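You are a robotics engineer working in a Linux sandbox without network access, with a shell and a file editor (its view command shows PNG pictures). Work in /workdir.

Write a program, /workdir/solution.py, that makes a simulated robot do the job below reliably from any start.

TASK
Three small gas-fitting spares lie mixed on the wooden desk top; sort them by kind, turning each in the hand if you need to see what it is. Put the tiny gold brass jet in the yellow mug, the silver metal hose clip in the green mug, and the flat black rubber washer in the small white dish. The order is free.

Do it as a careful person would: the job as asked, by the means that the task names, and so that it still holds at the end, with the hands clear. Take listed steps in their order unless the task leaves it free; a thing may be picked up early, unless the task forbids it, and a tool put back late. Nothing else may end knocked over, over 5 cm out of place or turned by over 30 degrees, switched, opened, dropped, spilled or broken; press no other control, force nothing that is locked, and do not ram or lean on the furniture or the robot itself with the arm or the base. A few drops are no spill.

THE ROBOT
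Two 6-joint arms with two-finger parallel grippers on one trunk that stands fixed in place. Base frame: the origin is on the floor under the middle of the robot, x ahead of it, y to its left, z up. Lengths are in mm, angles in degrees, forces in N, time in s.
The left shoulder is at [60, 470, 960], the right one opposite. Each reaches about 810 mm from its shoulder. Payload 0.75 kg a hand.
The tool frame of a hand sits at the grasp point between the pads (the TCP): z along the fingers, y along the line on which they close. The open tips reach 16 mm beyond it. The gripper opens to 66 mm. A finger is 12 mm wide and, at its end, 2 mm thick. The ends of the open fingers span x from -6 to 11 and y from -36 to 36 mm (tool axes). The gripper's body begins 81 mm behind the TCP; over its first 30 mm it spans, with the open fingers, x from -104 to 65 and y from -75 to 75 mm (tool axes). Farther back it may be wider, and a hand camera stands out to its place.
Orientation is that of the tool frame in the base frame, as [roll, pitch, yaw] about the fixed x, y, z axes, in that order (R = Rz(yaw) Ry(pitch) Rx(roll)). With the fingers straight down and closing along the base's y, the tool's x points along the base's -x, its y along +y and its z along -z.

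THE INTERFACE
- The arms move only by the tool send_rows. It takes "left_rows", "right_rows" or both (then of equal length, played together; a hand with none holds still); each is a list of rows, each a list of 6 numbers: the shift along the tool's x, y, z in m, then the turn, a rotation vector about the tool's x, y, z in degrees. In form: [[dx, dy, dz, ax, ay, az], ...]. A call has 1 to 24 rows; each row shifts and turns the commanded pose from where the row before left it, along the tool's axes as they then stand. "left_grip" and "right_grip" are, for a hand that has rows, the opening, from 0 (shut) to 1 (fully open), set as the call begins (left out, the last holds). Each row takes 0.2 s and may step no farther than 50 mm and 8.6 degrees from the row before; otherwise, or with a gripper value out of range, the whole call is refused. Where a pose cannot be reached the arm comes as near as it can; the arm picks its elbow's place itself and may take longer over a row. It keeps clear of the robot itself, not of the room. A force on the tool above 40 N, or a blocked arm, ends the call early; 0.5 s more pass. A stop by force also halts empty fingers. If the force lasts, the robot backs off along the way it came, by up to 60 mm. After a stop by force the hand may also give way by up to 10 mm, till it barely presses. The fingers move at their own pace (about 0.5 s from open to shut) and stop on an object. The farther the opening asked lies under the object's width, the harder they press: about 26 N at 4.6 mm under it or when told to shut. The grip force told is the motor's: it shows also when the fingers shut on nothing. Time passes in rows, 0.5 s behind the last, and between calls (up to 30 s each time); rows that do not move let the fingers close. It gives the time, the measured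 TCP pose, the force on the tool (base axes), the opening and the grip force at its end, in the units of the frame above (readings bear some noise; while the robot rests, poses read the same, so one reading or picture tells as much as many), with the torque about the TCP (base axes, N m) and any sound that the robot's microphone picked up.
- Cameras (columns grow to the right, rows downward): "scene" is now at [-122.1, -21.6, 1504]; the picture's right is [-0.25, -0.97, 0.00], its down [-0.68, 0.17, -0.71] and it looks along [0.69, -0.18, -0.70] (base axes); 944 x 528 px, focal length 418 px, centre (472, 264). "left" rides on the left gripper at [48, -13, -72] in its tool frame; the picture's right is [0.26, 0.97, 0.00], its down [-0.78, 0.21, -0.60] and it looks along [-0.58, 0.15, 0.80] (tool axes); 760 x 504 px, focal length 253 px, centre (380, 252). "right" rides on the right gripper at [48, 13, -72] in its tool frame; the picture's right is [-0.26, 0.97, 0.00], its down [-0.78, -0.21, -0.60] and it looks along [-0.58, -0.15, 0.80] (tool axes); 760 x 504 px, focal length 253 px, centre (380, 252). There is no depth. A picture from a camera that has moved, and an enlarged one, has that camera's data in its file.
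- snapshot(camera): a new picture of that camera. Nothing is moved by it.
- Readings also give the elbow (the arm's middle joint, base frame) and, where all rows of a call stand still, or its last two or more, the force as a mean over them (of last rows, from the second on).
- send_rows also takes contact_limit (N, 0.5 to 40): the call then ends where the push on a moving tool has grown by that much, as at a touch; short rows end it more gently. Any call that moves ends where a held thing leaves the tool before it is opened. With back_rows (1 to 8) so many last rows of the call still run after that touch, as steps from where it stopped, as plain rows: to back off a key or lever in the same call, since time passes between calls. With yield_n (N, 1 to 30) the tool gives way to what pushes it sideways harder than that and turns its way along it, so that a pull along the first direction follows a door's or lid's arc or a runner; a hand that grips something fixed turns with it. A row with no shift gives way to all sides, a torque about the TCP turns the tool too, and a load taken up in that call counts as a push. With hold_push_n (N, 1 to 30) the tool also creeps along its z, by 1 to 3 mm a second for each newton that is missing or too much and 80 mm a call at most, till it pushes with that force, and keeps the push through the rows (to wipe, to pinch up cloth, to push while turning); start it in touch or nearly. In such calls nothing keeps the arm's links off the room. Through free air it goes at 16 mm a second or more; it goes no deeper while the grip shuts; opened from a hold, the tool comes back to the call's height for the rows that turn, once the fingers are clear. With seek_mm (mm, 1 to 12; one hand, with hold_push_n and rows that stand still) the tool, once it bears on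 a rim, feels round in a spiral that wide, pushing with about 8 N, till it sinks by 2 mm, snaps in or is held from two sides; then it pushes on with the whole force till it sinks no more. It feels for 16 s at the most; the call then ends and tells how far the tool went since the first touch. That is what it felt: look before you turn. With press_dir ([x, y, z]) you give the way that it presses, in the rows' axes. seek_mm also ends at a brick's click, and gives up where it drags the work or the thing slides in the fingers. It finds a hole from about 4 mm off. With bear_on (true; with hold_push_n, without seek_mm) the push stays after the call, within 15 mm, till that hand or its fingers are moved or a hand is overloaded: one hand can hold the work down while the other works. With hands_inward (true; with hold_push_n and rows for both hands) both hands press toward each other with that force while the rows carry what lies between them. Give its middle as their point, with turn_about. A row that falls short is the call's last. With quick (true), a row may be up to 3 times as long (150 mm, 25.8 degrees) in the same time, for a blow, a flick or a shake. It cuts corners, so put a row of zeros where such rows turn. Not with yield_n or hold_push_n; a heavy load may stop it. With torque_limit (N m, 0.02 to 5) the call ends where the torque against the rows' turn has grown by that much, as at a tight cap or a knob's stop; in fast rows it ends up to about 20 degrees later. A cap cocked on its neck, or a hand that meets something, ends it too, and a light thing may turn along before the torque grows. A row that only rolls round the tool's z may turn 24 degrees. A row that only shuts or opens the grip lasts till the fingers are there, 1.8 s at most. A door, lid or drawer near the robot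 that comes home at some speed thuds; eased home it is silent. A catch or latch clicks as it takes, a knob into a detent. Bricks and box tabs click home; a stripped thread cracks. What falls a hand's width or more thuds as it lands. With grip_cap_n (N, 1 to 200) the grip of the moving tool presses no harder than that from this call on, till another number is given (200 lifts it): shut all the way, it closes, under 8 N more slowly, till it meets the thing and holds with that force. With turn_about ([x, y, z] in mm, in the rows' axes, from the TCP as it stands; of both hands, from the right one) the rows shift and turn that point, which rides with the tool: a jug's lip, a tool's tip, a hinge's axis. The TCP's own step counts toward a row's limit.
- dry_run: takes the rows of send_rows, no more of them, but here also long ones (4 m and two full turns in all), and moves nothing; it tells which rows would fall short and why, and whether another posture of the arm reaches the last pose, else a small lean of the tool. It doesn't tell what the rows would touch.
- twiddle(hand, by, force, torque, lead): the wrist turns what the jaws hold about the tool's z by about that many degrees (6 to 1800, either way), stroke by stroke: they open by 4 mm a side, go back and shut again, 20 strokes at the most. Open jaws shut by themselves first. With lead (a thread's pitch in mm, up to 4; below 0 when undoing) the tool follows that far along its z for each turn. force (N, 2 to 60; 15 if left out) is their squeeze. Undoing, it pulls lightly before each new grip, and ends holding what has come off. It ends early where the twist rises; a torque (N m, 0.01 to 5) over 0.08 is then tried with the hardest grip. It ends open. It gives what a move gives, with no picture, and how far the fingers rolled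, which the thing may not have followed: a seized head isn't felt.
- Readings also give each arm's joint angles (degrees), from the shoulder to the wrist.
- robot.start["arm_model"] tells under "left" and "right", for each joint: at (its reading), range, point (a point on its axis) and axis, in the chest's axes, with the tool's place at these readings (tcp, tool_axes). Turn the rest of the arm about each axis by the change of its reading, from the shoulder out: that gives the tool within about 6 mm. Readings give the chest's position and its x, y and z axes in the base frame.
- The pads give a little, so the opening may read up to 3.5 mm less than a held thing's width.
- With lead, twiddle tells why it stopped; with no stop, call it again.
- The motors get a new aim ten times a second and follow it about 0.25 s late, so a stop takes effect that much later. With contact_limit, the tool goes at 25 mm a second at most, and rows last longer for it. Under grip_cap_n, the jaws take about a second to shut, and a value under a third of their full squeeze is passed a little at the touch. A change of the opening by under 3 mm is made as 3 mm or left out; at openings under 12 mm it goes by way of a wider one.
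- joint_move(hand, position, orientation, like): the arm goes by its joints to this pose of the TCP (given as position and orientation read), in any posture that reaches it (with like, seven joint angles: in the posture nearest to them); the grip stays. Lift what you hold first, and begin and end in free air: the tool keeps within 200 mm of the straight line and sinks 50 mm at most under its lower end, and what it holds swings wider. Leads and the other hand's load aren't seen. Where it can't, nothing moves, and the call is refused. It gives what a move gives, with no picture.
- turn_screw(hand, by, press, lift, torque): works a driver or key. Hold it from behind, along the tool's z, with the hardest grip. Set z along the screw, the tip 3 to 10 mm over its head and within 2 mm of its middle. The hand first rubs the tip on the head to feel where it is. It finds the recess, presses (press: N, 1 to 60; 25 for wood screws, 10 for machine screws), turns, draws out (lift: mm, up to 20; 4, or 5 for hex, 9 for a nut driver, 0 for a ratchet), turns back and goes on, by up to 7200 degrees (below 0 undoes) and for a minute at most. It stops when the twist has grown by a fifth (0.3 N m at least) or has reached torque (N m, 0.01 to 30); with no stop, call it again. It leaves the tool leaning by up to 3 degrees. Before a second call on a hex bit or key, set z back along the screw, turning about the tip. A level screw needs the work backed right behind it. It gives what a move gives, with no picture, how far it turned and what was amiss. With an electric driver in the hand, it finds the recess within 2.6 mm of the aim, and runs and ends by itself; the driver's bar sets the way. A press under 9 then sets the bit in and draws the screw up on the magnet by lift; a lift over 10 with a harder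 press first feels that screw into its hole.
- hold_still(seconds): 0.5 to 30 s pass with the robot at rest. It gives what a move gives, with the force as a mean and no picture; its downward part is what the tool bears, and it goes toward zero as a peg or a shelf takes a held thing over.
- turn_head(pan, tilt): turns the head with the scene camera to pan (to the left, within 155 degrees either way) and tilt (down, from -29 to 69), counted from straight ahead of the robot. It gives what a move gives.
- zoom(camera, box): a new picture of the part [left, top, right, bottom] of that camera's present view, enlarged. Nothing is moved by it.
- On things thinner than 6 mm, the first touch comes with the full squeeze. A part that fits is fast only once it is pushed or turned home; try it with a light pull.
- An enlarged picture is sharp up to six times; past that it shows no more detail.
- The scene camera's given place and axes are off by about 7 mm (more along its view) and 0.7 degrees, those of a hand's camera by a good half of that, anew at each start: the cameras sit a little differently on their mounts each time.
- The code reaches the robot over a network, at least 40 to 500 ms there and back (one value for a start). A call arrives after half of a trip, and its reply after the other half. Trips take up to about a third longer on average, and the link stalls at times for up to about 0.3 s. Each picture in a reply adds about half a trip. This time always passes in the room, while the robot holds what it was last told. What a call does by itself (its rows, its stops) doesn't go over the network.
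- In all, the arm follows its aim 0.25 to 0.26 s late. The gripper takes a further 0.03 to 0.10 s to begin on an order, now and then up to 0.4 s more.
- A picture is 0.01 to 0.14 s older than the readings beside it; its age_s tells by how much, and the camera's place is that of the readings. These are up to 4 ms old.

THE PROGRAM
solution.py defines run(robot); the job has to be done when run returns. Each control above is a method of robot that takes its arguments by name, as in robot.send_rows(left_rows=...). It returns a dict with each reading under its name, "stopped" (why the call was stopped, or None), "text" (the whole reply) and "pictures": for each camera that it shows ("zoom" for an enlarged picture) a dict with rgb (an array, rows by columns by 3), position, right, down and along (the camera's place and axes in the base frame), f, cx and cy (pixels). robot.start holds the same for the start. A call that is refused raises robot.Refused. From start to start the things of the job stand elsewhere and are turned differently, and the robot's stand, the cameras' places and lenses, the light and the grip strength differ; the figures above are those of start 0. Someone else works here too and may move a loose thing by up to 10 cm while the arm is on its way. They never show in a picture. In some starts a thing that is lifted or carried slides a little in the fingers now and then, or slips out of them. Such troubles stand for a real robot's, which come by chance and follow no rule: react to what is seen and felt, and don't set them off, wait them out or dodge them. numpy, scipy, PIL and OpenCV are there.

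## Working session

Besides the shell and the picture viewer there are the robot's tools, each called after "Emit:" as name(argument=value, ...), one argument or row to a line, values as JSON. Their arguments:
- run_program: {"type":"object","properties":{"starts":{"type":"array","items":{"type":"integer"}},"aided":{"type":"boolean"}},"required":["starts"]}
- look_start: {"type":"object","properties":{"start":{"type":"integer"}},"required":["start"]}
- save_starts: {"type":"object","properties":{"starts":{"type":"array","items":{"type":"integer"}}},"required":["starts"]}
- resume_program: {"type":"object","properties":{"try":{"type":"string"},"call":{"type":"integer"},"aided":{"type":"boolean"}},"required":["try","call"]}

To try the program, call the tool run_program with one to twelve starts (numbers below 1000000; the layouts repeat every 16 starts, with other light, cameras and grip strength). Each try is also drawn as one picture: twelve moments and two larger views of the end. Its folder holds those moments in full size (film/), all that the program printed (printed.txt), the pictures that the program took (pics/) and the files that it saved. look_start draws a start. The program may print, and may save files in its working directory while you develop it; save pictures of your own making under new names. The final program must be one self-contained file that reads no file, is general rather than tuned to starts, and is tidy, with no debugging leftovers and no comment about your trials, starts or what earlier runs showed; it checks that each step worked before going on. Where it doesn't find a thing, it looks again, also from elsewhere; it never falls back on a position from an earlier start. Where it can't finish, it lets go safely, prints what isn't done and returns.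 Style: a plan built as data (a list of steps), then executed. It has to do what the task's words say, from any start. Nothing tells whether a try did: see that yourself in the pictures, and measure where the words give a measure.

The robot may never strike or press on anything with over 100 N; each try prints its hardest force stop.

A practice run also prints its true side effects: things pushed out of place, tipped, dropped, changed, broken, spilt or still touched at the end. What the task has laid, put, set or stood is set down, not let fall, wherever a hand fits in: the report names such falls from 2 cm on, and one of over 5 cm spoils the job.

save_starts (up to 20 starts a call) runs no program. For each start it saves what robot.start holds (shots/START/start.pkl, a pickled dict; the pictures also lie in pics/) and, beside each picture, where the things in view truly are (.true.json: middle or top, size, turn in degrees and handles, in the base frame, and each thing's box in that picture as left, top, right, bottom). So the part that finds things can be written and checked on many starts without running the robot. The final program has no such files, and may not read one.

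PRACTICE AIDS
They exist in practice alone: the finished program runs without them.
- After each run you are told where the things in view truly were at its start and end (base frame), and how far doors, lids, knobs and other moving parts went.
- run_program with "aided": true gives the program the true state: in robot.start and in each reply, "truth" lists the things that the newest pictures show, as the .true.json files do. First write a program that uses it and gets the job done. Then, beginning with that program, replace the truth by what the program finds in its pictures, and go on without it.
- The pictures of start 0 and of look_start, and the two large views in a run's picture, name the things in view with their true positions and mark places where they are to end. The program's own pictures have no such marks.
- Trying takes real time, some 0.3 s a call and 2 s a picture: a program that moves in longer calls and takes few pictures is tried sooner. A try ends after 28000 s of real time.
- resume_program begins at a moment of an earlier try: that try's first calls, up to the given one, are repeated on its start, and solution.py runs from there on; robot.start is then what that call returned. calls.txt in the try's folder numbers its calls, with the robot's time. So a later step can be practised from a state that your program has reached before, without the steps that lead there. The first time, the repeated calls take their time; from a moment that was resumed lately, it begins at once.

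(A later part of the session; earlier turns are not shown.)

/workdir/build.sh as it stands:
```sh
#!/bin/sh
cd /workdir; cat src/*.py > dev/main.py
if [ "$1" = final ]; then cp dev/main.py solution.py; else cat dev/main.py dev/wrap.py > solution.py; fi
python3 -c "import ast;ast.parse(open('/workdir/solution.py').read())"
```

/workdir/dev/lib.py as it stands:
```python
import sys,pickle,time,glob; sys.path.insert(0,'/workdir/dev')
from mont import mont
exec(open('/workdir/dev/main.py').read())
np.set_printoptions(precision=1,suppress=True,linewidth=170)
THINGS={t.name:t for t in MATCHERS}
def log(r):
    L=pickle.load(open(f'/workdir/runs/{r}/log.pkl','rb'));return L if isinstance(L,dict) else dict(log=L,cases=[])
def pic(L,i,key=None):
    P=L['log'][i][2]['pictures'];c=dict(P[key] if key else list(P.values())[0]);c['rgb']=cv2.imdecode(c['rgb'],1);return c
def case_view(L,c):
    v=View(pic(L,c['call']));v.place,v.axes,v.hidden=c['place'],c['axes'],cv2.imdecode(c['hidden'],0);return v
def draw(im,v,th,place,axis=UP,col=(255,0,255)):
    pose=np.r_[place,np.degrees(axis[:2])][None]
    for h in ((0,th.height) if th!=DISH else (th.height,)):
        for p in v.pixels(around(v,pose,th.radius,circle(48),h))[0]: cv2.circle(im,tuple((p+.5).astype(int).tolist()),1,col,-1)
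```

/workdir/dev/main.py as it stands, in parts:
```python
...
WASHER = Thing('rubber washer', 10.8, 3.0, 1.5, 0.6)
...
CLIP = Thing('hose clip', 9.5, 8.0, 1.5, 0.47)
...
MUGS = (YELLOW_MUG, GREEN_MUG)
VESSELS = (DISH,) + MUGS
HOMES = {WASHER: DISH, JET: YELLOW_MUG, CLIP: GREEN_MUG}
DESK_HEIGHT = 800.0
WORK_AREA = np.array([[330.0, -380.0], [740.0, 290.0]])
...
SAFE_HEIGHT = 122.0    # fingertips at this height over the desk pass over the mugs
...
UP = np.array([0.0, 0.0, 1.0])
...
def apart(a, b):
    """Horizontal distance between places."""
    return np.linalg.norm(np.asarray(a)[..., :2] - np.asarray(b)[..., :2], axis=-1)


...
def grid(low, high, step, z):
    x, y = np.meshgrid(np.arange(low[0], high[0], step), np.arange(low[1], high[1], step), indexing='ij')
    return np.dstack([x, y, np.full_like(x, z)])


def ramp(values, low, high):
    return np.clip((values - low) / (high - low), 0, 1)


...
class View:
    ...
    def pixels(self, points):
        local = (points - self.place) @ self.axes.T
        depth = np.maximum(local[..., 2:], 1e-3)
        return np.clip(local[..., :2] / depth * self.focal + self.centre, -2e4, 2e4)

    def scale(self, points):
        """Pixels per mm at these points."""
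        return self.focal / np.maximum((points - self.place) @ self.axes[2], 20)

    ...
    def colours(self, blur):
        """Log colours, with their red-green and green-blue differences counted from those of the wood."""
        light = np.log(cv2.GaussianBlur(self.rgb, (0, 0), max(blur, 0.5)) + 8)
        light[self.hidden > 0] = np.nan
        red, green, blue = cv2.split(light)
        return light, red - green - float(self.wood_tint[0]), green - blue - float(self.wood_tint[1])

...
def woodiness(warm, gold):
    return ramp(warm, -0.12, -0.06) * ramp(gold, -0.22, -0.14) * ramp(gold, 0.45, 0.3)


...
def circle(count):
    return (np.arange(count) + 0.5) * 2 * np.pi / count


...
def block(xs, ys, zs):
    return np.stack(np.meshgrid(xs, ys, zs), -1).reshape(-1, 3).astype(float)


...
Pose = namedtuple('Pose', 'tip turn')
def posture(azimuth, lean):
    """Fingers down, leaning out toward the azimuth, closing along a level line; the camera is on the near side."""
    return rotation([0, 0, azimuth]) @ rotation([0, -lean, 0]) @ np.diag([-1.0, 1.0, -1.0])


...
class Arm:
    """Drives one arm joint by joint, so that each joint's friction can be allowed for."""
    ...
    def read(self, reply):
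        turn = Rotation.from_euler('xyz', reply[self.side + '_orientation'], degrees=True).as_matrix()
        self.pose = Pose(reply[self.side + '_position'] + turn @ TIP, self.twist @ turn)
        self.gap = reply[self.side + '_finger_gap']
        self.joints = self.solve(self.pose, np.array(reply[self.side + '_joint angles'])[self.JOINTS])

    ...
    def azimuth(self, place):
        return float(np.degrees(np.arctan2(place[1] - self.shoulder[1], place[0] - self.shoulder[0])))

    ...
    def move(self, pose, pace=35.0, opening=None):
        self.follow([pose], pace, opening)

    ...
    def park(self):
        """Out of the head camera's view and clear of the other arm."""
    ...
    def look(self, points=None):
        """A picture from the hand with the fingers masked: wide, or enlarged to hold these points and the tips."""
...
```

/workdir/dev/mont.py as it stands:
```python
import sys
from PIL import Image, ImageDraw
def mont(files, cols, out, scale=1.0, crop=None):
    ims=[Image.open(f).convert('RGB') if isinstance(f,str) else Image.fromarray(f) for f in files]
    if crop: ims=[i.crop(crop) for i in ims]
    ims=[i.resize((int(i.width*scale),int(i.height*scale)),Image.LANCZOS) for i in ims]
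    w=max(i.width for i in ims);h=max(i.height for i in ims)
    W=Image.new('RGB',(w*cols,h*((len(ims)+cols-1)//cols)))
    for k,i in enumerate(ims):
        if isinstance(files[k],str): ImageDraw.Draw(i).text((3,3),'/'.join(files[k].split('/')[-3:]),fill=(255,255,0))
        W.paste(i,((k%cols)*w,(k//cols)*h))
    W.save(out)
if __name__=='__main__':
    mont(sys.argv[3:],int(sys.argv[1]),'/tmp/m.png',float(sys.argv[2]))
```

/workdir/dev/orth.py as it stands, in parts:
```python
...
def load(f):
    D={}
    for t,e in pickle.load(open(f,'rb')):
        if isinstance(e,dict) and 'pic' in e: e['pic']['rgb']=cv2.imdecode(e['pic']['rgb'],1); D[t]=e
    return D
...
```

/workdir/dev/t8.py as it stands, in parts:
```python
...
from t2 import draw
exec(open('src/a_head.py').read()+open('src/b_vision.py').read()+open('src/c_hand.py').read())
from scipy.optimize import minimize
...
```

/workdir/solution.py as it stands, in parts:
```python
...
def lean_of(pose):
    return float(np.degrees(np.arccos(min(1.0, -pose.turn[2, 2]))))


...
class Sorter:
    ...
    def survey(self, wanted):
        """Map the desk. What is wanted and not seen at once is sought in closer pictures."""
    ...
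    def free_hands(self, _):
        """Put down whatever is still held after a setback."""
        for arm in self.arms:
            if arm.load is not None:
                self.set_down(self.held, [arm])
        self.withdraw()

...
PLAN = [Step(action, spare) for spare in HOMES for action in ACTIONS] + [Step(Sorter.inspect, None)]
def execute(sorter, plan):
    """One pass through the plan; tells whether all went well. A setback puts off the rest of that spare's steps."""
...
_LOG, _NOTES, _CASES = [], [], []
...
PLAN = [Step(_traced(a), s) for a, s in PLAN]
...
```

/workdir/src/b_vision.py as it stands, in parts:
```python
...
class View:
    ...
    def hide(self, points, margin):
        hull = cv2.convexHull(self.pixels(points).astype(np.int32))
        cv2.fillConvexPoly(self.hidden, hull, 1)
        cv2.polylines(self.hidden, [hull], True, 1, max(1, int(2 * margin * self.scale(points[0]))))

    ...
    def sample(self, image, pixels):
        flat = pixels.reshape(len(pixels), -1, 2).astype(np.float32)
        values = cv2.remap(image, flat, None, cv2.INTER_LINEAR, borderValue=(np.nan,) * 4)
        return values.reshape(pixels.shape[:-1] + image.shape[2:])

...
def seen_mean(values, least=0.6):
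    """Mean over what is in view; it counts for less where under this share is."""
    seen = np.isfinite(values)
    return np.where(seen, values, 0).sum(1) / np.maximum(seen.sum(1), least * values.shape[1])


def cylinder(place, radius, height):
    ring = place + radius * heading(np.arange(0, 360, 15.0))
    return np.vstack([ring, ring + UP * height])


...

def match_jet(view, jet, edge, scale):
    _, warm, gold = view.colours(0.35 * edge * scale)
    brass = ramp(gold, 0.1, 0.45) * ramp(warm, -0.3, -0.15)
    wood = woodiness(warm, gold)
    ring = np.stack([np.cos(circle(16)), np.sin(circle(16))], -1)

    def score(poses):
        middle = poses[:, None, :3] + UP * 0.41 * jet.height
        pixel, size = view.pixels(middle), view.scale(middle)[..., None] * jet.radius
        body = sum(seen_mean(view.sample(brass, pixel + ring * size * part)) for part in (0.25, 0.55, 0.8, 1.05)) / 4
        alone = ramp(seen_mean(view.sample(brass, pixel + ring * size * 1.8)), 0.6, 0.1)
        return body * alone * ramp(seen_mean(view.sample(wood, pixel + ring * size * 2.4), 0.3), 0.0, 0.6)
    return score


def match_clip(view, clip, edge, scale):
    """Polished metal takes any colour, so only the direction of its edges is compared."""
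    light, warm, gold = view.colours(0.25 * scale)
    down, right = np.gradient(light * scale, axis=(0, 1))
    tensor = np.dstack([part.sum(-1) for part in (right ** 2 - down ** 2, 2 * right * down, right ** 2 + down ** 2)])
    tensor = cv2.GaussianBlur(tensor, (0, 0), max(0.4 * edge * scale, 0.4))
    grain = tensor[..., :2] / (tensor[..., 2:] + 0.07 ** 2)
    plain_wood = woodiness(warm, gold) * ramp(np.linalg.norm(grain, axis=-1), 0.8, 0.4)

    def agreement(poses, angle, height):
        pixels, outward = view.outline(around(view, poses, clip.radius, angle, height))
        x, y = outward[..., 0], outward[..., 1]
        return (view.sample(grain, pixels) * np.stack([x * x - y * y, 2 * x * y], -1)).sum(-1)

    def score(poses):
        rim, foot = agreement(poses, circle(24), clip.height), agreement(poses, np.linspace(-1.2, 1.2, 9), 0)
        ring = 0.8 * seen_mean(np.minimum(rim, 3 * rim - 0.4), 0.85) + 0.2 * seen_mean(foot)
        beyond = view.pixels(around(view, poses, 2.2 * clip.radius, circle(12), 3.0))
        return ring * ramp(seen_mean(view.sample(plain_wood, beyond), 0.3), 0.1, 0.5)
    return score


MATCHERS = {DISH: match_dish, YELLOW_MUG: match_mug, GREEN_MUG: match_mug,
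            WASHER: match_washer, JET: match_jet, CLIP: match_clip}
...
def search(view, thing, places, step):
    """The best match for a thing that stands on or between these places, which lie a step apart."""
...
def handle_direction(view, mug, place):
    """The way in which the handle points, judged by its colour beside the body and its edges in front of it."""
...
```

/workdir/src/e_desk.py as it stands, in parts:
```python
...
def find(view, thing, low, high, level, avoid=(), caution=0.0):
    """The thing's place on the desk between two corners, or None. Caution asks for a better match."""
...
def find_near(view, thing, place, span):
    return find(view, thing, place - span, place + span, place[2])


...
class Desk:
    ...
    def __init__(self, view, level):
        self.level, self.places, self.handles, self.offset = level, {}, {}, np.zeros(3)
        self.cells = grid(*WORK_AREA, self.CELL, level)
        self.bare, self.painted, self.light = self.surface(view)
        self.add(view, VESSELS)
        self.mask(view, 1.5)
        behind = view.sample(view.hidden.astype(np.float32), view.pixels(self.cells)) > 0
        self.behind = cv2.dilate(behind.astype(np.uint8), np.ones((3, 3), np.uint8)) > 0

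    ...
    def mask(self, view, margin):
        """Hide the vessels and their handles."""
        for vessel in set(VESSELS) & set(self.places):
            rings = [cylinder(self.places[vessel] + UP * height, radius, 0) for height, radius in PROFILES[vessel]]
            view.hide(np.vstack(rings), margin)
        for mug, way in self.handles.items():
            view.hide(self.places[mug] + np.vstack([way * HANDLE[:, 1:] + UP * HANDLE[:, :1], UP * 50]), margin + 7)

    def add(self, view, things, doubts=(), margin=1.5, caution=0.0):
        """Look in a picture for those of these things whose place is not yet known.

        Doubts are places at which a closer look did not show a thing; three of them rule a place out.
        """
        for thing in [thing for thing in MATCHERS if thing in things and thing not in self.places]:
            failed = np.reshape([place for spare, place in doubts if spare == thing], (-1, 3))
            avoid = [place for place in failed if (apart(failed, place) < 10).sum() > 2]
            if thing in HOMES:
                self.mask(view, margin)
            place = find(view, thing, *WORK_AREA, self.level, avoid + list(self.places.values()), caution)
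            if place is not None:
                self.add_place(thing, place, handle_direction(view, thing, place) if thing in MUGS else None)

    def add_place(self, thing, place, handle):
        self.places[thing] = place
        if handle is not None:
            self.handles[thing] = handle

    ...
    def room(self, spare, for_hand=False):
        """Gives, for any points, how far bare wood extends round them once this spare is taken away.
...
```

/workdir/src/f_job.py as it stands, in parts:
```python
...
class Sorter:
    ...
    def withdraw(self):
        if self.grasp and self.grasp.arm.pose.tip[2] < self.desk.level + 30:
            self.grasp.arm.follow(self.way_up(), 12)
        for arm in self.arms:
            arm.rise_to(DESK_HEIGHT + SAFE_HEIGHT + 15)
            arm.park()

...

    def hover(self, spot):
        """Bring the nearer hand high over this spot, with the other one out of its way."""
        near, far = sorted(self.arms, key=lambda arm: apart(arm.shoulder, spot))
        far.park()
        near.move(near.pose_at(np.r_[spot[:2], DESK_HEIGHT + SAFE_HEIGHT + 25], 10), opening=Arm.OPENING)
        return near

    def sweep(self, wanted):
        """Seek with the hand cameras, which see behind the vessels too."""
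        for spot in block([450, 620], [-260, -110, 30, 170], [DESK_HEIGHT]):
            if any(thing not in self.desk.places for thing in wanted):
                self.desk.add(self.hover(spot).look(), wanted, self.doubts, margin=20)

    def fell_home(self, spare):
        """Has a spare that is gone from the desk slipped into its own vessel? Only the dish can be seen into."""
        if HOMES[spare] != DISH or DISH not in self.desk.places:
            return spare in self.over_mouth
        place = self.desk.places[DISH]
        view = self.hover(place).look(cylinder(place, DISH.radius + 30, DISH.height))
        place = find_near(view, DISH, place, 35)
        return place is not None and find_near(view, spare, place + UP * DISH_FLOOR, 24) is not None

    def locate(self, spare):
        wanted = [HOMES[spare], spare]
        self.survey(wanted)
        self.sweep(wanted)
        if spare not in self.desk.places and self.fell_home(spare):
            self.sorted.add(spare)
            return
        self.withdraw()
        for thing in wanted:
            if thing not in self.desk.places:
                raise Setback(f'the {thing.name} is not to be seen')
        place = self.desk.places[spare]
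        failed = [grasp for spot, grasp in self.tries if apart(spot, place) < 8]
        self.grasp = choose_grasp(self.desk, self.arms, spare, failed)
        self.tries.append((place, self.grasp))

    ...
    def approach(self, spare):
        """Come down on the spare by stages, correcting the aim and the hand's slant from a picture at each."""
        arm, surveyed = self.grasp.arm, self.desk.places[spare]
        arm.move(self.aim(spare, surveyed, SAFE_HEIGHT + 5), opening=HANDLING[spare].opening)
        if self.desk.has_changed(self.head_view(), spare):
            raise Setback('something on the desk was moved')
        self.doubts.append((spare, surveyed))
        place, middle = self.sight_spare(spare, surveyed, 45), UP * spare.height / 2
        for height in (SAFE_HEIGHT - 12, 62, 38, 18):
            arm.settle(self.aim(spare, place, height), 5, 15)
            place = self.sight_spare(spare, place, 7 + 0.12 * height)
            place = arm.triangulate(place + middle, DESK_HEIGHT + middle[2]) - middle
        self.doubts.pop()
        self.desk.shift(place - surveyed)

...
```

View /tmp/m.png

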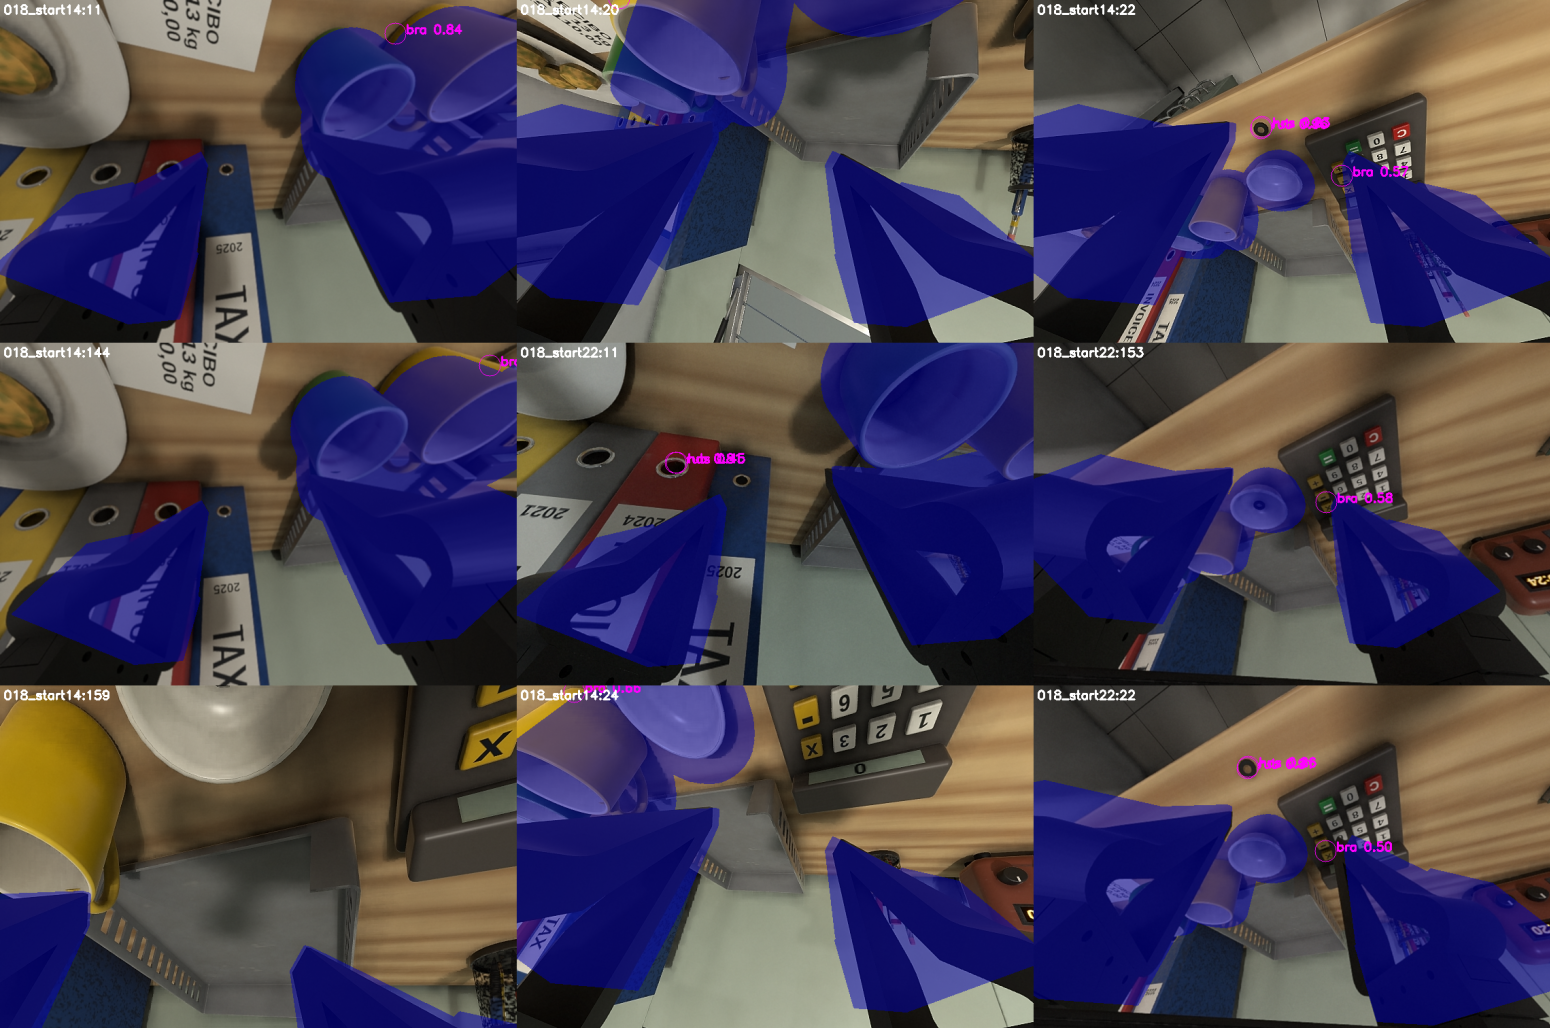

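```bash
cd /workdir && python3 - <<'E'
p='src/f_job.py';s=open(p).read()
old=s[s.index("    def hover(self, spot):"):s.index("    def fell_home(self, spare):")]
new='''    def hover(self, spot):
        """Point the nearer hand at this spot from high up, with the other one out of its way."""
        near, far = sorted(self.arms, key=lambda arm: apart(arm.shoulder, spot))
        turns = [posture(near.azimuth(spot), lean) for lean in range(10, 60, 3)]
        poses = [Pose(spot + turn[:, 2] / turn[2, 2] * (SAFE_HEIGHT + 25), turn) for turn in turns]
        far.park()
        near.move(next(filter(near.reaches, poses), poses[-1]), opening=Arm.OPENING)
        return near

    def sweep(self, wanted):
        """Seek with the hand cameras, which see behind the vessels too."""
        for spot in block([620, 470], [170, 30, -110, -250], [DESK_HEIGHT]):
            if any(thing not in self.desk.places for thing in wanted):
                self.desk.add(self.hover(spot).look(), wanted, self.doubts, margin=20, caution=0.1)

'''
s=s.replace(old,new)
s=s.replace('''        self.sweep(wanted)
        if spare not in self.desk.places and self.fell_home(spare):
            self.sorted.add(spare)
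            return
        self.withdraw()
''','''        if spare not in self.desk.places and self.fell_home(spare):
            self.sorted.add(spare)
            return
        self.sweep(wanted)
        self.withdraw()
''')
open(p,'w').write(s)
E
grep -n "def find" -A22 src/e_desk.py | head -30; cat dev/h1.py
```

```text
3:def find(view, thing, low, high, level, avoid=(), caution=0.0):
4-    """The thing's place on the desk between two corners, or None. Caution asks for a better match."""
5-    step = 5.0 if thing in VESSELS else thing.edge
6-    places = grid(low, high, step, level).reshape(-1, 3)
7-    for place in avoid:
8-        places = places[apart(places, place) > 12]
9-    sighting = search(view, thing, places, step)
10-    if sighting.match < thing.sure + caution:
11-        return None
12-    lookalike = find_near(view, WASHER, sighting.place, 9) if thing == CLIP else None
13-    if lookalike is not None:
14-        view.hide(cylinder(lookalike, WASHER.radius, WASHER.height), 1.5)
15-        return find(view, thing, low, high, level, avoid, caution)
16-    return sighting.place
17-
18-
19:def find_near(view, thing, place, span):
20-    return find(view, thing, place - span, place + span, place[2])
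21-
22-
23-def outside(sideways, above):
24-    """Distance from an upright body, given the distances from its side and its top."""
25-    return np.hypot(np.maximum(sideways, 0), np.maximum(above, 0)) + np.minimum(np.maximum(sideways, above), 0)
26-
27-
28-class Desk:
29-    """Where the things stand and where the wood is bare."""
30-
31-    CELL = 3.0
32-
# harness: re-run logged searches with the present matchers
from lib import *
import warnings;warnings.simplefilter('ignore')
from multiprocessing import Pool
NAMES={'hose clip':'hose clip','brass jet':'brass jet','rubber washer':'gas washer'}
def job(a):
    r,name=a;L=log(r);out=[];seen=set();th=THINGS[name];T={}
    truth=[]
    for n,k,rep in L['log']:
        T=dict(T);T.update({t['name']:np.array(t['centre'],float) for t in rep.get('truth',[])});truth.append(T)
    for c in L['cases']:
        if c['thing']!=name: continue
        n,k,rep=L['log'][c['call']];t=truth[c['call']].get(NAMES[name])
        vis=any(x['name']==NAMES[name] for x in rep.get('truth',[])) and t[2]<809
        key=(k['camera'],n,str(k.get('box')) if k['camera']=='scene' else 0,tuple((c['place']//6).astype(int)),tuple((c['low'][:2]//40).astype(int)),vis)
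        if key in seen: continue
        seen.add(key);v=case_view(L,c);P=grid(c['low'],c['high']+.1,c['step'],c['low'][2]).reshape(-1,3)
        s=search(v,th,P,c['step']);f=None
        if s.place is None: continue
        ok=vis and apart(s.place,t)<30
        if ok:
            Q=P[apart(P,s.place)>(20 if len(P)>2000 else 5)]
            f=search(v,th,Q,c['step']) if len(Q) else None
            if f and apart(f.place,s.place)<3: f=None
        else: f=s
        out.append((r,c['call'],k['camera'][0]+n[0],len(P)>2000,float(v.scale(s.place)),s.match if ok else None,vis,f.match if f else 0,f.place if f else None,c['match'],apart(s.place,c['found'])))
    return out
if __name__=='__main__':
    name=sys.argv[1];R=sum(Pool(2).map(job,[(r,name) for r in sys.argv[2:]]),[])
    pickle.dump(R,open('/tmp/h1.pkl','wb'))
    for lab,sel in (('head',lambda x:x[2][0]=='s'),('hand wide',lambda x:x[2][0]!='s' and x[2][1]=='s'),('hand first',lambda x:x[2][0]!='s' and x[2][1]=='z' and x[3]),('hand track',lambda x:x[2][0]!='s' and x[2][1]=='z' and not x[3])):
        X=[x for x in R if sel(x)];T=sorted([x for x in X if x[5]],key=lambda x:x[5]);F=sorted(X,key=lambda x:-x[7])
        if not X: continue
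        print(lab,len(X),'true n',len(T),'med %.2f'%np.median([x[5] for x in T]),'low:',['%s#%d %.2f'%(x[0][1:].replace('_start','s'),x[1],x[5]) for x in T[:4]])
        print('    false:',['%s#%d %.2f%s %s'%(x[0][1:].replace('_start','s'),x[1],x[7],'/%.2f'%x[5] if x[5] else '',x[8][:2].astype(int)) for x in F[:5] if x[7]>0])
        print('    missed',[(x[0],x[1]) for x in X if x[6] and not x[5] and lab!='head'][:6],'changed',[(x[0][1:].replace('_start','s'),x[1],round(float(x[10]),1)) for x in T if x[10]>1.5][:10])
```

```bash
cd /workdir && python3 - <<'E'
p='src/e_desk.py';s=open(p).read()
old=s[s.index("def find(view"):s.index("def find_near")]
new='''def find(view, thing, low, high, level, allowed=None, caution=0.0):
    """The thing's place on the desk between two corners, or None. Caution asks for a better match."""
    step = 5.0 if thing in VESSELS else thing.edge
    places = grid(low, high, step, level).reshape(-1, 3)
    sighting = search(view, thing, places[allowed(places)] if allowed else places, step)
    if sighting.match < thing.sure + caution:
        return None
    lookalike = find_near(view, WASHER, sighting.place, 9) if thing == CLIP else None
    if lookalike is not None:
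        view.hide(cylinder(lookalike, WASHER.radius, WASHER.height), 1.5)
        return find(view, thing, low, high, level, allowed, caution)
    return sighting.place


'''
s=s.replace(old,new)
old=s[s.index("    def add(self, view, things"):s.index("    def add_place")]
new='''    def add(self, view, things, doubts=(), caution=0.0, by_hand=False):
        """Look in a picture for those of these things whose place is not yet known.

        Doubts are places at which a closer look did not show a thing; three of them rule a place out.
        A hand's picture fits the map only roughly, and is not searched where the map shows other things.
        """
        for thing in [thing for thing in MATCHERS if thing in things and thing not in self.places]:
            failed = np.reshape([place for spare, place in doubts if spare == thing], (-1, 3))
            taken = [place for place in failed if (apart(failed, place) < 10).sum() > 2] + list(self.places.values())

            def allowed(places):
                vacant = self.room(thing, for_hand=True)(places) > (-12 if by_hand and thing in HOMES else -np.inf)
                return np.all([vacant] + [apart(places, place) > 12 for place in taken], 0)

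            if thing in HOMES:
                self.mask(view, 20 if by_hand else 1.5)
            place = find(view, thing, *WORK_AREA, self.level, allowed, caution)
            if place is not None:
                self.add_place(thing, place, handle_direction(view, thing, place) if thing in MUGS else None)

'''
s=s.replace(old,new)
# behind has to exist before the first search
s=s.replace('''        self.add(view, VESSELS)
        self.mask(view, 1.5)''','''        self.behind = np.zeros_like(self.bare)
        self.add(view, VESSELS)
        self.mask(view, 1.5)''')
open(p,'w').write(s)
p='src/f_job.py';s=open(p).read()
s=s.replace("self.doubts, margin=20, caution=0.1)","self.doubts, caution=0.1, by_hand=True)")
s=s.replace('''        self.doubts.append((spare, surveyed))
''','')
s=s.replace('''        failed = [grasp for spot''','''        self.doubts.append((spare, place))
        failed = [grasp for spot''')
open(p,'w').write(s)
E
./build.sh; cd dev; python3 h1.py "brass jet" 013_start11 013_start15 013_start3 015_start10 015_start13 015_start4 015_start5 015_start7 015_start8 018_start14 018_start22
cd ..; python3 - <<'E'
p='src/b_vision.py';s=open(p).read()
s=s.replace("alone = ramp(seen_mean(view.sample(brass, pixel + ring * size * 1.8)), 0.6, 0.1)","alone = ramp(np.nan_to_num(view.sample(brass, pixel + ring * size * 1.8), nan=0.6).mean(1), 0.6, 0.15)")
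open(p,'w').write(s)
E
./build.sh; cd dev; python3 h1.py "brass jet" 013_start11 013_start15 013_start3 015_start10 015_start13 015_start4 015_start5 015_start7 015_start8 018_start14 018_start22
```

```text
head 34 true n 23 med 0.74 low: ['15s5#50 0.68', '15s5#7 0.68', '13s11#59 0.71', '18s22#74 0.71']
    false: ['15s5#88 0.43 [618 174]', '15s4#132 0.42 [602 193]', '15s4#7 0.42/0.78 [601 193]', '13s3#77 0.41 [583 146]', '13s3#7 0.40/0.76 [583 146]']
    missed [] changed []
hand wide 32 true n 4 med 0.67 low: ['18s22#18 0.63', '18s14#13 0.64', '18s14#9 0.70', '18s14#18 0.85']
    false: ['18s14#144 0.89 [570   4]', '18s14#11 0.84 [ 595 -101]', '18s14#20 0.81 [ 585 -183]', '18s14#24 0.66 [566 -52]', '18s22#153 0.58 [618 163]']
    missed [('018_start14', 11), ('018_start14', 15), ('018_start14', 20), ('018_start14', 22), ('018_start14', 24), ('018_start22', 9)] changed []
hand first 12 true n 12 med 0.72 low: ['18s14#71 0.66', '15s8#67 0.67', '15s13#45 0.68', '15s7#60 0.71']
    false: ['13s15#89 0.11/0.77 [ 554 -217]', '13s11#60 0.06/0.75 [ 630 -112]', '15s5#51 0.02/0.71 [538 -55]', '15s13#45 0.02/0.68 [ 551 -181]', '13s3#48 0.01/0.73 [ 537 -216]']
    missed [] changed []
hand track 59 true n 58 med 0.78 low: ['15s13#47 0.67', '18s14#73 0.68', '15s8#69 0.69', '13s11#66 0.69']
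    false: []
    missed [('015_start4', 60)] changed []
head 34 true n 23 med 0.74 low: ['15s5#50 0.68', '15s5#7 0.68', '13s11#59 0.71', '18s22#74 0.71']
    false: ['15s5#88 0.47 [618 174]', '15s4#132 0.47 [602 193]', '15s4#7 0.47/0.78 [601 193]', '13s3#77 0.46 [583 146]', '13s3#7 0.45/0.76 [583 146]']
    missed [] changed []
hand wide 32 true n 4 med 0.67 low: ['18s22#18 0.63', '18s14#13 0.64', '18s14#9 0.70', '18s14#18 0.83']
    false: ['18s22#153 0.59 [588 160]', '18s22#22 0.55 [585 152]', '18s14#20 0.51 [ 586 -193]', '18s14#144 0.43 [570   3]', '18s14#11 0.37 [579 -92]']
    missed [('018_start14', 11), ('018_start14', 15), ('018_start14', 20), ('018_start14', 22), ('018_start14', 24), ('018_start22', 9)] changed []
hand first 12 true n 12 med 0.72 low: ['18s14#71 0.66', '15s8#67 0.67', '15s13#45 0.68', '15s7#60 0.71']
    false: ['13s15#89 0.11/0.77 [ 554 -217]', '13s11#60 0.06/0.75 [ 630 -112]', '15s5#51 0.02/0.71 [538 -55]', '15s13#45 0.02/0.68 [ 551 -181]', '13s3#48 0.01/0.73 [ 537 -216]']
    missed [] changed []
hand track 59 true n 58 med 0.78 low: ['15s13#47 0.67', '18s14#73 0.68', '15s8#69 0.69', '13s11#66 0.69']
    false: []
    missed [('015_start4', 60)] changed []
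```

```bash
cd /workdir/dev && cat > j1.py <<'E'
from lib import *
import warnings;warnings.simplefilter('ignore')
R=pickle.load(open('/tmp/h1.pkl','rb'));Ls={}
def terms(r,call,place):
    L=Ls.setdefault(r,None) or log(r);Ls[r]=L
    c=[c for c in L['cases'] if c['call']==call and c['thing']=='brass jet'][-1];v=case_view(L,c)
    if place is None: place=c['found']
    sc=float(v.scale(place));light,warm,gold=v.colours(0.7*sc);wood=woodiness(warm,gold);red=light[...,0].copy()
    usual=np.nanmedian(red[wood>0.5]);ring=np.stack([np.cos(circle(16)),np.sin(circle(16))],-1);px=v.pixels((place+UP*5.3)[None,None])
    S=lambda im,k:v.sample(im,px+ring*sc*7*k)[0]
    return 'wood1.8 %.2f 2.4 %.2f | red1.8 %.2f 2.4 %.2f | body-ring %.2f'%(np.nanmean(S(wood,1.8)),np.nanmean(S(wood,2.4)),np.nanmedian(S(red,1.8))-usual,np.nanmedian(S(red,2.4))-usual,np.nanmean(S(red,.7))-np.nanmedian(S(red,1.8)))
print('false')
seen=set()
for x in sorted(R,key=lambda x:-x[7]):
    if x[7]>0.25 and (x[0],x[2]) not in seen: seen.add((x[0],x[2]));print(x[0],x[1],x[2],'%.2f'%x[7],terms(x[0],x[1],x[8]))
T=[(terms(x[0],x[1],None),x) for x in R if x[5]]
for k,name in ((1,'wood'),(6,'red')):
    print('true, lowest',name)
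    for t,x in sorted(T,key=lambda a:float(a[0].split()[k]))[:5]: print(x[0],x[1],x[2],'%.2f'%x[5],t)
print('highest body-ring',sorted(float(t.split()[-1]) for t,x in T)[-5:])
E
python3 j1.py
```

```text
false
018_start22 153 ls 0.59 wood1.8 0.74 2.4 0.52 | red1.8 -1.18 2.4 -1.38 | body-ring 0.47
018_start14 20 ls 0.51 wood1.8 0.77 2.4 0.55 | red1.8 0.47 2.4 0.55 | body-ring 0.20
015_start5 88 sz 0.47 wood1.8 0.65 2.4 0.33 | red1.8 -0.76 2.4 -0.69 | body-ring 0.79
015_start4 132 sz 0.47 wood1.8 0.76 2.4 0.31 | red1.8 -0.75 2.4 -0.67 | body-ring 0.79
013_start3 77 sz 0.46 wood1.8 0.74 2.4 0.30 | red1.8 -0.76 2.4 -0.69 | body-ring 0.80
018_start14 144 rs 0.43 wood1.8 0.97 2.4 1.00 | red1.8 -0.19 2.4 -0.07 | body-ring 0.30
015_start10 7 sz 0.33 wood1.8 0.66 2.4 0.25 | red1.8 -0.83 2.4 -0.69 | body-ring 0.82
015_start7 7 sz 0.31 wood1.8 0.57 2.4 0.26 | red1.8 -0.80 2.4 -0.69 | body-ring 0.79
018_start22 105 sz 0.29 wood1.8 0.57 2.4 0.24 | red1.8 -0.76 2.4 -0.70 | body-ring 0.77
015_start8 7 sz 0.29 wood1.8 0.22 2.4 0.24 | red1.8 -0.89 2.4 -0.94 | body-ring 0.74
013_start15 7 sz 0.28 wood1.8 0.21 2.4 0.24 | red1.8 -0.72 2.4 -0.65 | body-ring 0.68
015_start13 7 sz 0.27 wood1.8 0.19 2.4 0.24 | red1.8 -0.67 2.4 -0.61 | body-ring 0.56
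013_start11 7 sz 0.26 wood1.8 0.58 2.4 0.23 | red1.8 -0.69 2.4 -0.66 | body-ring 0.69
true, lowest wood
013_start11 7 sz 0.71 wood1.8 1.00 2.4 1.00 | red1.8 0.03 2.4 0.07 | body-ring -0.42
013_start11 59 sz 0.71 wood1.8 1.00 2.4 1.00 | red1.8 0.03 2.4 0.07 | body-ring -0.40
013_start11 60 rz 0.75 wood1.8 1.00 2.4 1.00 | red1.8 -0.01 2.4 0.03 | body-ring -0.40
013_start11 62 rz 0.74 wood1.8 1.00 2.4 1.00 | red1.8 0.05 2.4 0.10 | body-ring -0.37
013_start11 64 rz 0.79 wood1.8 1.00 2.4 1.00 | red1.8 0.08 2.4 0.12 | body-ring -0.35
true, lowest red
018_start14 79 rz 0.78 wood1.8 1.00 2.4 1.00 | red1.8 -0.45 2.4 -0.30 | body-ring -0.05
015_start10 74 rz 0.80 wood1.8 1.00 2.4 1.00 | red1.8 -0.44 2.4 -0.18 | body-ring 0.01
015_start7 68 rz 0.77 wood1.8 1.00 2.4 1.00 | red1.8 -0.40 2.4 -0.32 | body-ring -0.08
015_start8 75 rz 0.79 wood1.8 1.00 2.4 1.00 | red1.8 -0.35 2.4 -0.12 | body-ring -0.15
013_start11 68 rz 0.74 wood1.8 1.00 2.4 1.00 | red1.8 -0.33 2.4 -0.23 | body-ring 0.14
highest body-ring [0.12, 0.13, 0.14, 0.14, 0.17]
```

```bash
cd /workdir && python3 - <<'E'
p='src/b_vision.py';s=open(p).read()
old=s[s.index("def match_jet"):s.index("def match_clip")]
new='''def match_jet(view, jet, edge, scale):
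    """A lone patch of brass on the wood; yellow plastic is told from it by being brighter than its ground."""
    light, warm, gold = view.colours(0.35 * edge * scale)
    brass = ramp(gold, 0.1, 0.45) * ramp(warm, -0.3, -0.15)
    wood, red = woodiness(warm, gold), light[..., 0].copy()
    spokes = np.stack([np.cos(circle(16)), np.sin(circle(16))], -1)

    def score(poses):
        middle = poses[:, None, :3] + UP * 0.41 * jet.height
        pixel, size = view.pixels(middle), view.scale(middle)[..., None] * jet.radius

        def ring(image, part):
            return view.sample(image, pixel + spokes * size * part)

        body = sum(seen_mean(ring(brass, part)) for part in (0.25, 0.55, 0.8, 1.05)) / 4
        alone = ramp(np.nan_to_num(ring(brass, 1.8), nan=0.6).mean(1), 0.6, 0.15)
        dull = ramp(seen_mean(ring(red, 0.7), 0.01) - seen_mean(ring(red, 1.8), 0.01), 0.65, 0.3)
        return body * alone * dull * ramp(seen_mean(ring(wood, 2.4), 0.3), 0.15, 0.7)
    return score


'''
s=s.replace(old,new)
open(p,'w').write(s)
E
./build.sh; cd dev; python3 h1.py "brass jet" 012_start9 012_start6 013_start11 013_start15 013_start3 015_start10 015_start13 015_start4 015_start5 015_start7 015_start8 018_start14 018_start22;  python3 h1.py "hose clip" 013_start11 013_start15 013_start3 015_start10 015_start13 015_start4 015_start5 015_start7 015_start8 018_start14 018_start22;  python3 h1.py "rubber washer" 013_start11 013_start15 013_start3 015_start10 015_start13 015_start4 015_start5 015_start7 015_start8 018_start14 018_start22
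```

```text
head 41 true n 28 med 0.74 low: ['12s9#123 0.67', '15s5#50 0.68', '15s5#7 0.68', '12s9#57 0.71']
    false: ['15s4#7 0.26/0.78 [573 -65]', '15s4#132 0.25 [571 -63]', '18s14#7 0.23/0.77 [591 -73]', '18s14#104 0.21 [593 -73]', '15s8#96 0.21 [562 -65]']
    missed [] changed []
hand wide 32 true n 4 med 0.67 low: ['18s22#18 0.63', '18s14#13 0.64', '18s14#9 0.70', '18s14#18 0.83']
    false: ['18s22#153 0.46 [587 166]', '18s14#20 0.45 [ 585 -185]', '18s22#22 0.42 [585 160]', '18s14#144 0.39 [569   2]', '18s14#11 0.37 [579 -92]']
    missed [('018_start14', 11), ('018_start14', 15), ('018_start14', 20), ('018_start14', 22), ('018_start14', 24), ('018_start22', 9)] changed []
hand first 15 true n 15 med 0.71 low: ['12s9#124 0.63', '18s14#71 0.66', '15s8#67 0.67', '15s13#45 0.68']
    false: ['12s6#57 0.12/0.75 [542 -45]', '13s15#89 0.09/0.77 [ 551 -219]', '13s11#60 0.05/0.75 [ 630 -112]', '15s5#51 0.02/0.71 [538 -55]', '15s13#45 0.01/0.68 [ 551 -181]']
    missed [] changed []
hand track 75 true n 74 med 0.78 low: ['15s13#47 0.67', '12s9#126 0.68', '18s14#73 0.68', '15s8#69 0.69']
    false: []
    missed [('015_start4', 60)] changed []
head 36 true n 14 med 0.75 low: ['13s11#103 0.55', '18s14#106 0.60', '15s8#98 0.62', '18s22#107 0.66']
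    false: ['18s22#7 0.83 [434 128]', '13s3#7 0.83 [ 408 -103]', '15s4#7 0.83 [448 139]', '15s13#7 0.82 [512 -34]', '18s14#7 0.81 [510  92]']
    missed [] changed []
hand wide 32 true n 3 med 0.71 low: ['18s22#13 0.61', '18s14#13 0.71', '18s22#9 0.73']
    false: ['18s22#22 0.86 [444 106]', '18s14#22 0.83 [504  90]', '18s14#18 0.65 [503  93]', '18s22#142 0.46 [ 719 -370]', '18s14#153 0.46 [ 624 -374]']
    missed [('018_start14', 9), ('018_start14', 11), ('018_start14', 15), ('018_start14', 18), ('018_start14', 20), ('018_start14', 22)] changed []
hand first 12 true n 12 med 0.81 low: ['15s5#91 0.71', '15s5#105 0.73', '15s4#66 0.77', '15s13#82 0.78']
    false: ['13s15#21 0.61/0.85 [ 507 -238]', '18s22#108 0.05/0.79 [ 488 -208]', '15s5#91 0.05/0.71 [390 -73]', '15s4#66 0.04/0.77 [ 394 -238]', '13s11#104 0.02/0.85 [598 -66]']
    missed [] changed []
hand track 59 true n 58 med 0.81 low: ['15s5#94 0.73', '18s14#111 0.73', '15s5#96 0.75', '18s14#113 0.76']
    false: ['15s5#98 0.08 [409 -61]']
    missed [('015_start5', 98)] changed []
head 36 true n 22 med 0.96 low: ['15s5#9 0.94', '15s5#7 0.94', '15s13#9 0.95', '15s13#7 0.95']
    false: ['15s7#7 0.46/0.97 [ 533 -271]', '15s8#7 0.46/0.96 [ 530 -275]', '15s10#7 0.46/0.97 [ 519 -278]', '18s14#7 0.41/0.97 [ 587 -272]', '15s13#7 0.40/0.95 [596 247]']
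    missed [] changed []
hand wide 32 true n 3 med 0.94 low: ['18s22#22 0.91', '18s14#18 0.94', '18s14#22 0.96']
    false: ['18s22#11 0.81 [ 721 -379]', '18s22#142 0.80 [ 720 -373]', '18s14#22 0.50/0.96 [433 -11]', '18s22#22 0.42/0.91 [566 201]', '18s14#142 0.38 [ 439 -359]']
    missed [('018_start14', 9), ('018_start14', 11), ('018_start14', 13), ('018_start14', 15), ('018_start14', 20), ('018_start14', 24)] changed []
hand first 12 true n 12 med 0.93 low: ['13s15#10 0.46', '15s5#10 0.92', '13s3#10 0.93', '15s4#10 0.93']
    false: ['13s15#54 0.29/0.94 [528 -39]', '13s15#10 0.25/0.46 [523 -35]', '13s3#10 0.01/0.93 [ 366 -152]']
    missed [] changed []
hand track 142 true n 70 med 0.94 low: ['18s14#159 0.04', '15s4#50 0.90', '15s5#29 0.92', '15s10#27 0.92']
    false: ['15s13#16 0.81/0.95 [512 -29]', '13s3#18 0.81/0.95 [ 421 -120]', '18s14#65 0.79/0.94 [581  72]', '13s3#42 0.78/0.95 [467   3]', '15s8#27 0.78/0.94 [462  50]']
    missed [('013_start11', 104), ('013_start11', 106), ('013_start11', 108), ('013_start11', 110), ('013_start11', 112), ('013_start11', 120)] changed []
```

```bash
cd /workdir && ./build.sh && cat > dev/exp3.py <<'E'

_run0 = _run
def _run(robot):
    s = Sorter(robot)
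    def scan():
        s.free_hands(None); s.survey(list(VESSELS))
        known = {t: s.desk.places.pop(t) for t in HOMES if t in s.desk.places}
        for spot in block([620, 470], [170, 30, -110, -250], [DESK_HEIGHT]):
            arm = s.hover(spot); s.desk.add(arm.look(), HOMES, caution=0.1, by_hand=True)
            out = {t: s.desk.places.pop(t) for t in HOMES if t in s.desk.places}
            print(len(_LOG) - 1, spot[:2], arm.side[0], 'lean %.0f' % lean_of(arm.pose), [(t.name[:3], 'd%.0f' % apart(p, known[t]) if t in known else p) for t, p in out.items()])
        print('in dish', s.fell_home(WASHER))
    scan()
    _run0(robot)
    s = Sorter(type('R', (), dict(start=dict(robot.start, **{k: v for k, v in _LOG[-1][2].items() if k != 'pictures'}), __getattr__=lambda _, n: getattr(robot, n)))())
    s.arms[0].lens, s.arms[1].lens = _lens
    scan()
    s.free_hands(None)
_S = Sorter.__init__
_lens = None
def _init(self, robot):
    global _lens
    _S(self, robot)
    _lens = _lens or [a.lens for a in self.arms]
Sorter.__init__ = _init
E
cat > dev/exp3.py <<'E'

def _run(robot):
    s = Sorter(robot)
    def scan():
        s.free_hands(None); s.survey(list(VESSELS))
        known = {t: s.desk.places.pop(t) for t in HOMES if t in s.desk.places}
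        for spot in block([620, 470], [170, 30, -110, -250], [DESK_HEIGHT]):
            arm = s.hover(spot); s.desk.add(arm.look(), HOMES, caution=0.1, by_hand=True)
            out = {t: s.desk.places.pop(t) for t in HOMES if t in s.desk.places}
            print(len(_LOG) - 1, spot[:2], arm.side[0], 'lean %.0f' % lean_of(arm.pose), [(t.name[:3], 'd%.0f' % apart(p, known[t]) if t in known else p) for t, p in out.items()])
        print('in dish', s.fell_home(WASHER))
    scan()
    for _ in range(4):
        if execute(s, PLAN): break
    scan()
    s.free_hands(None)
E
cat dev/exp3.py >> solution.py
```

```text
(no output)
```

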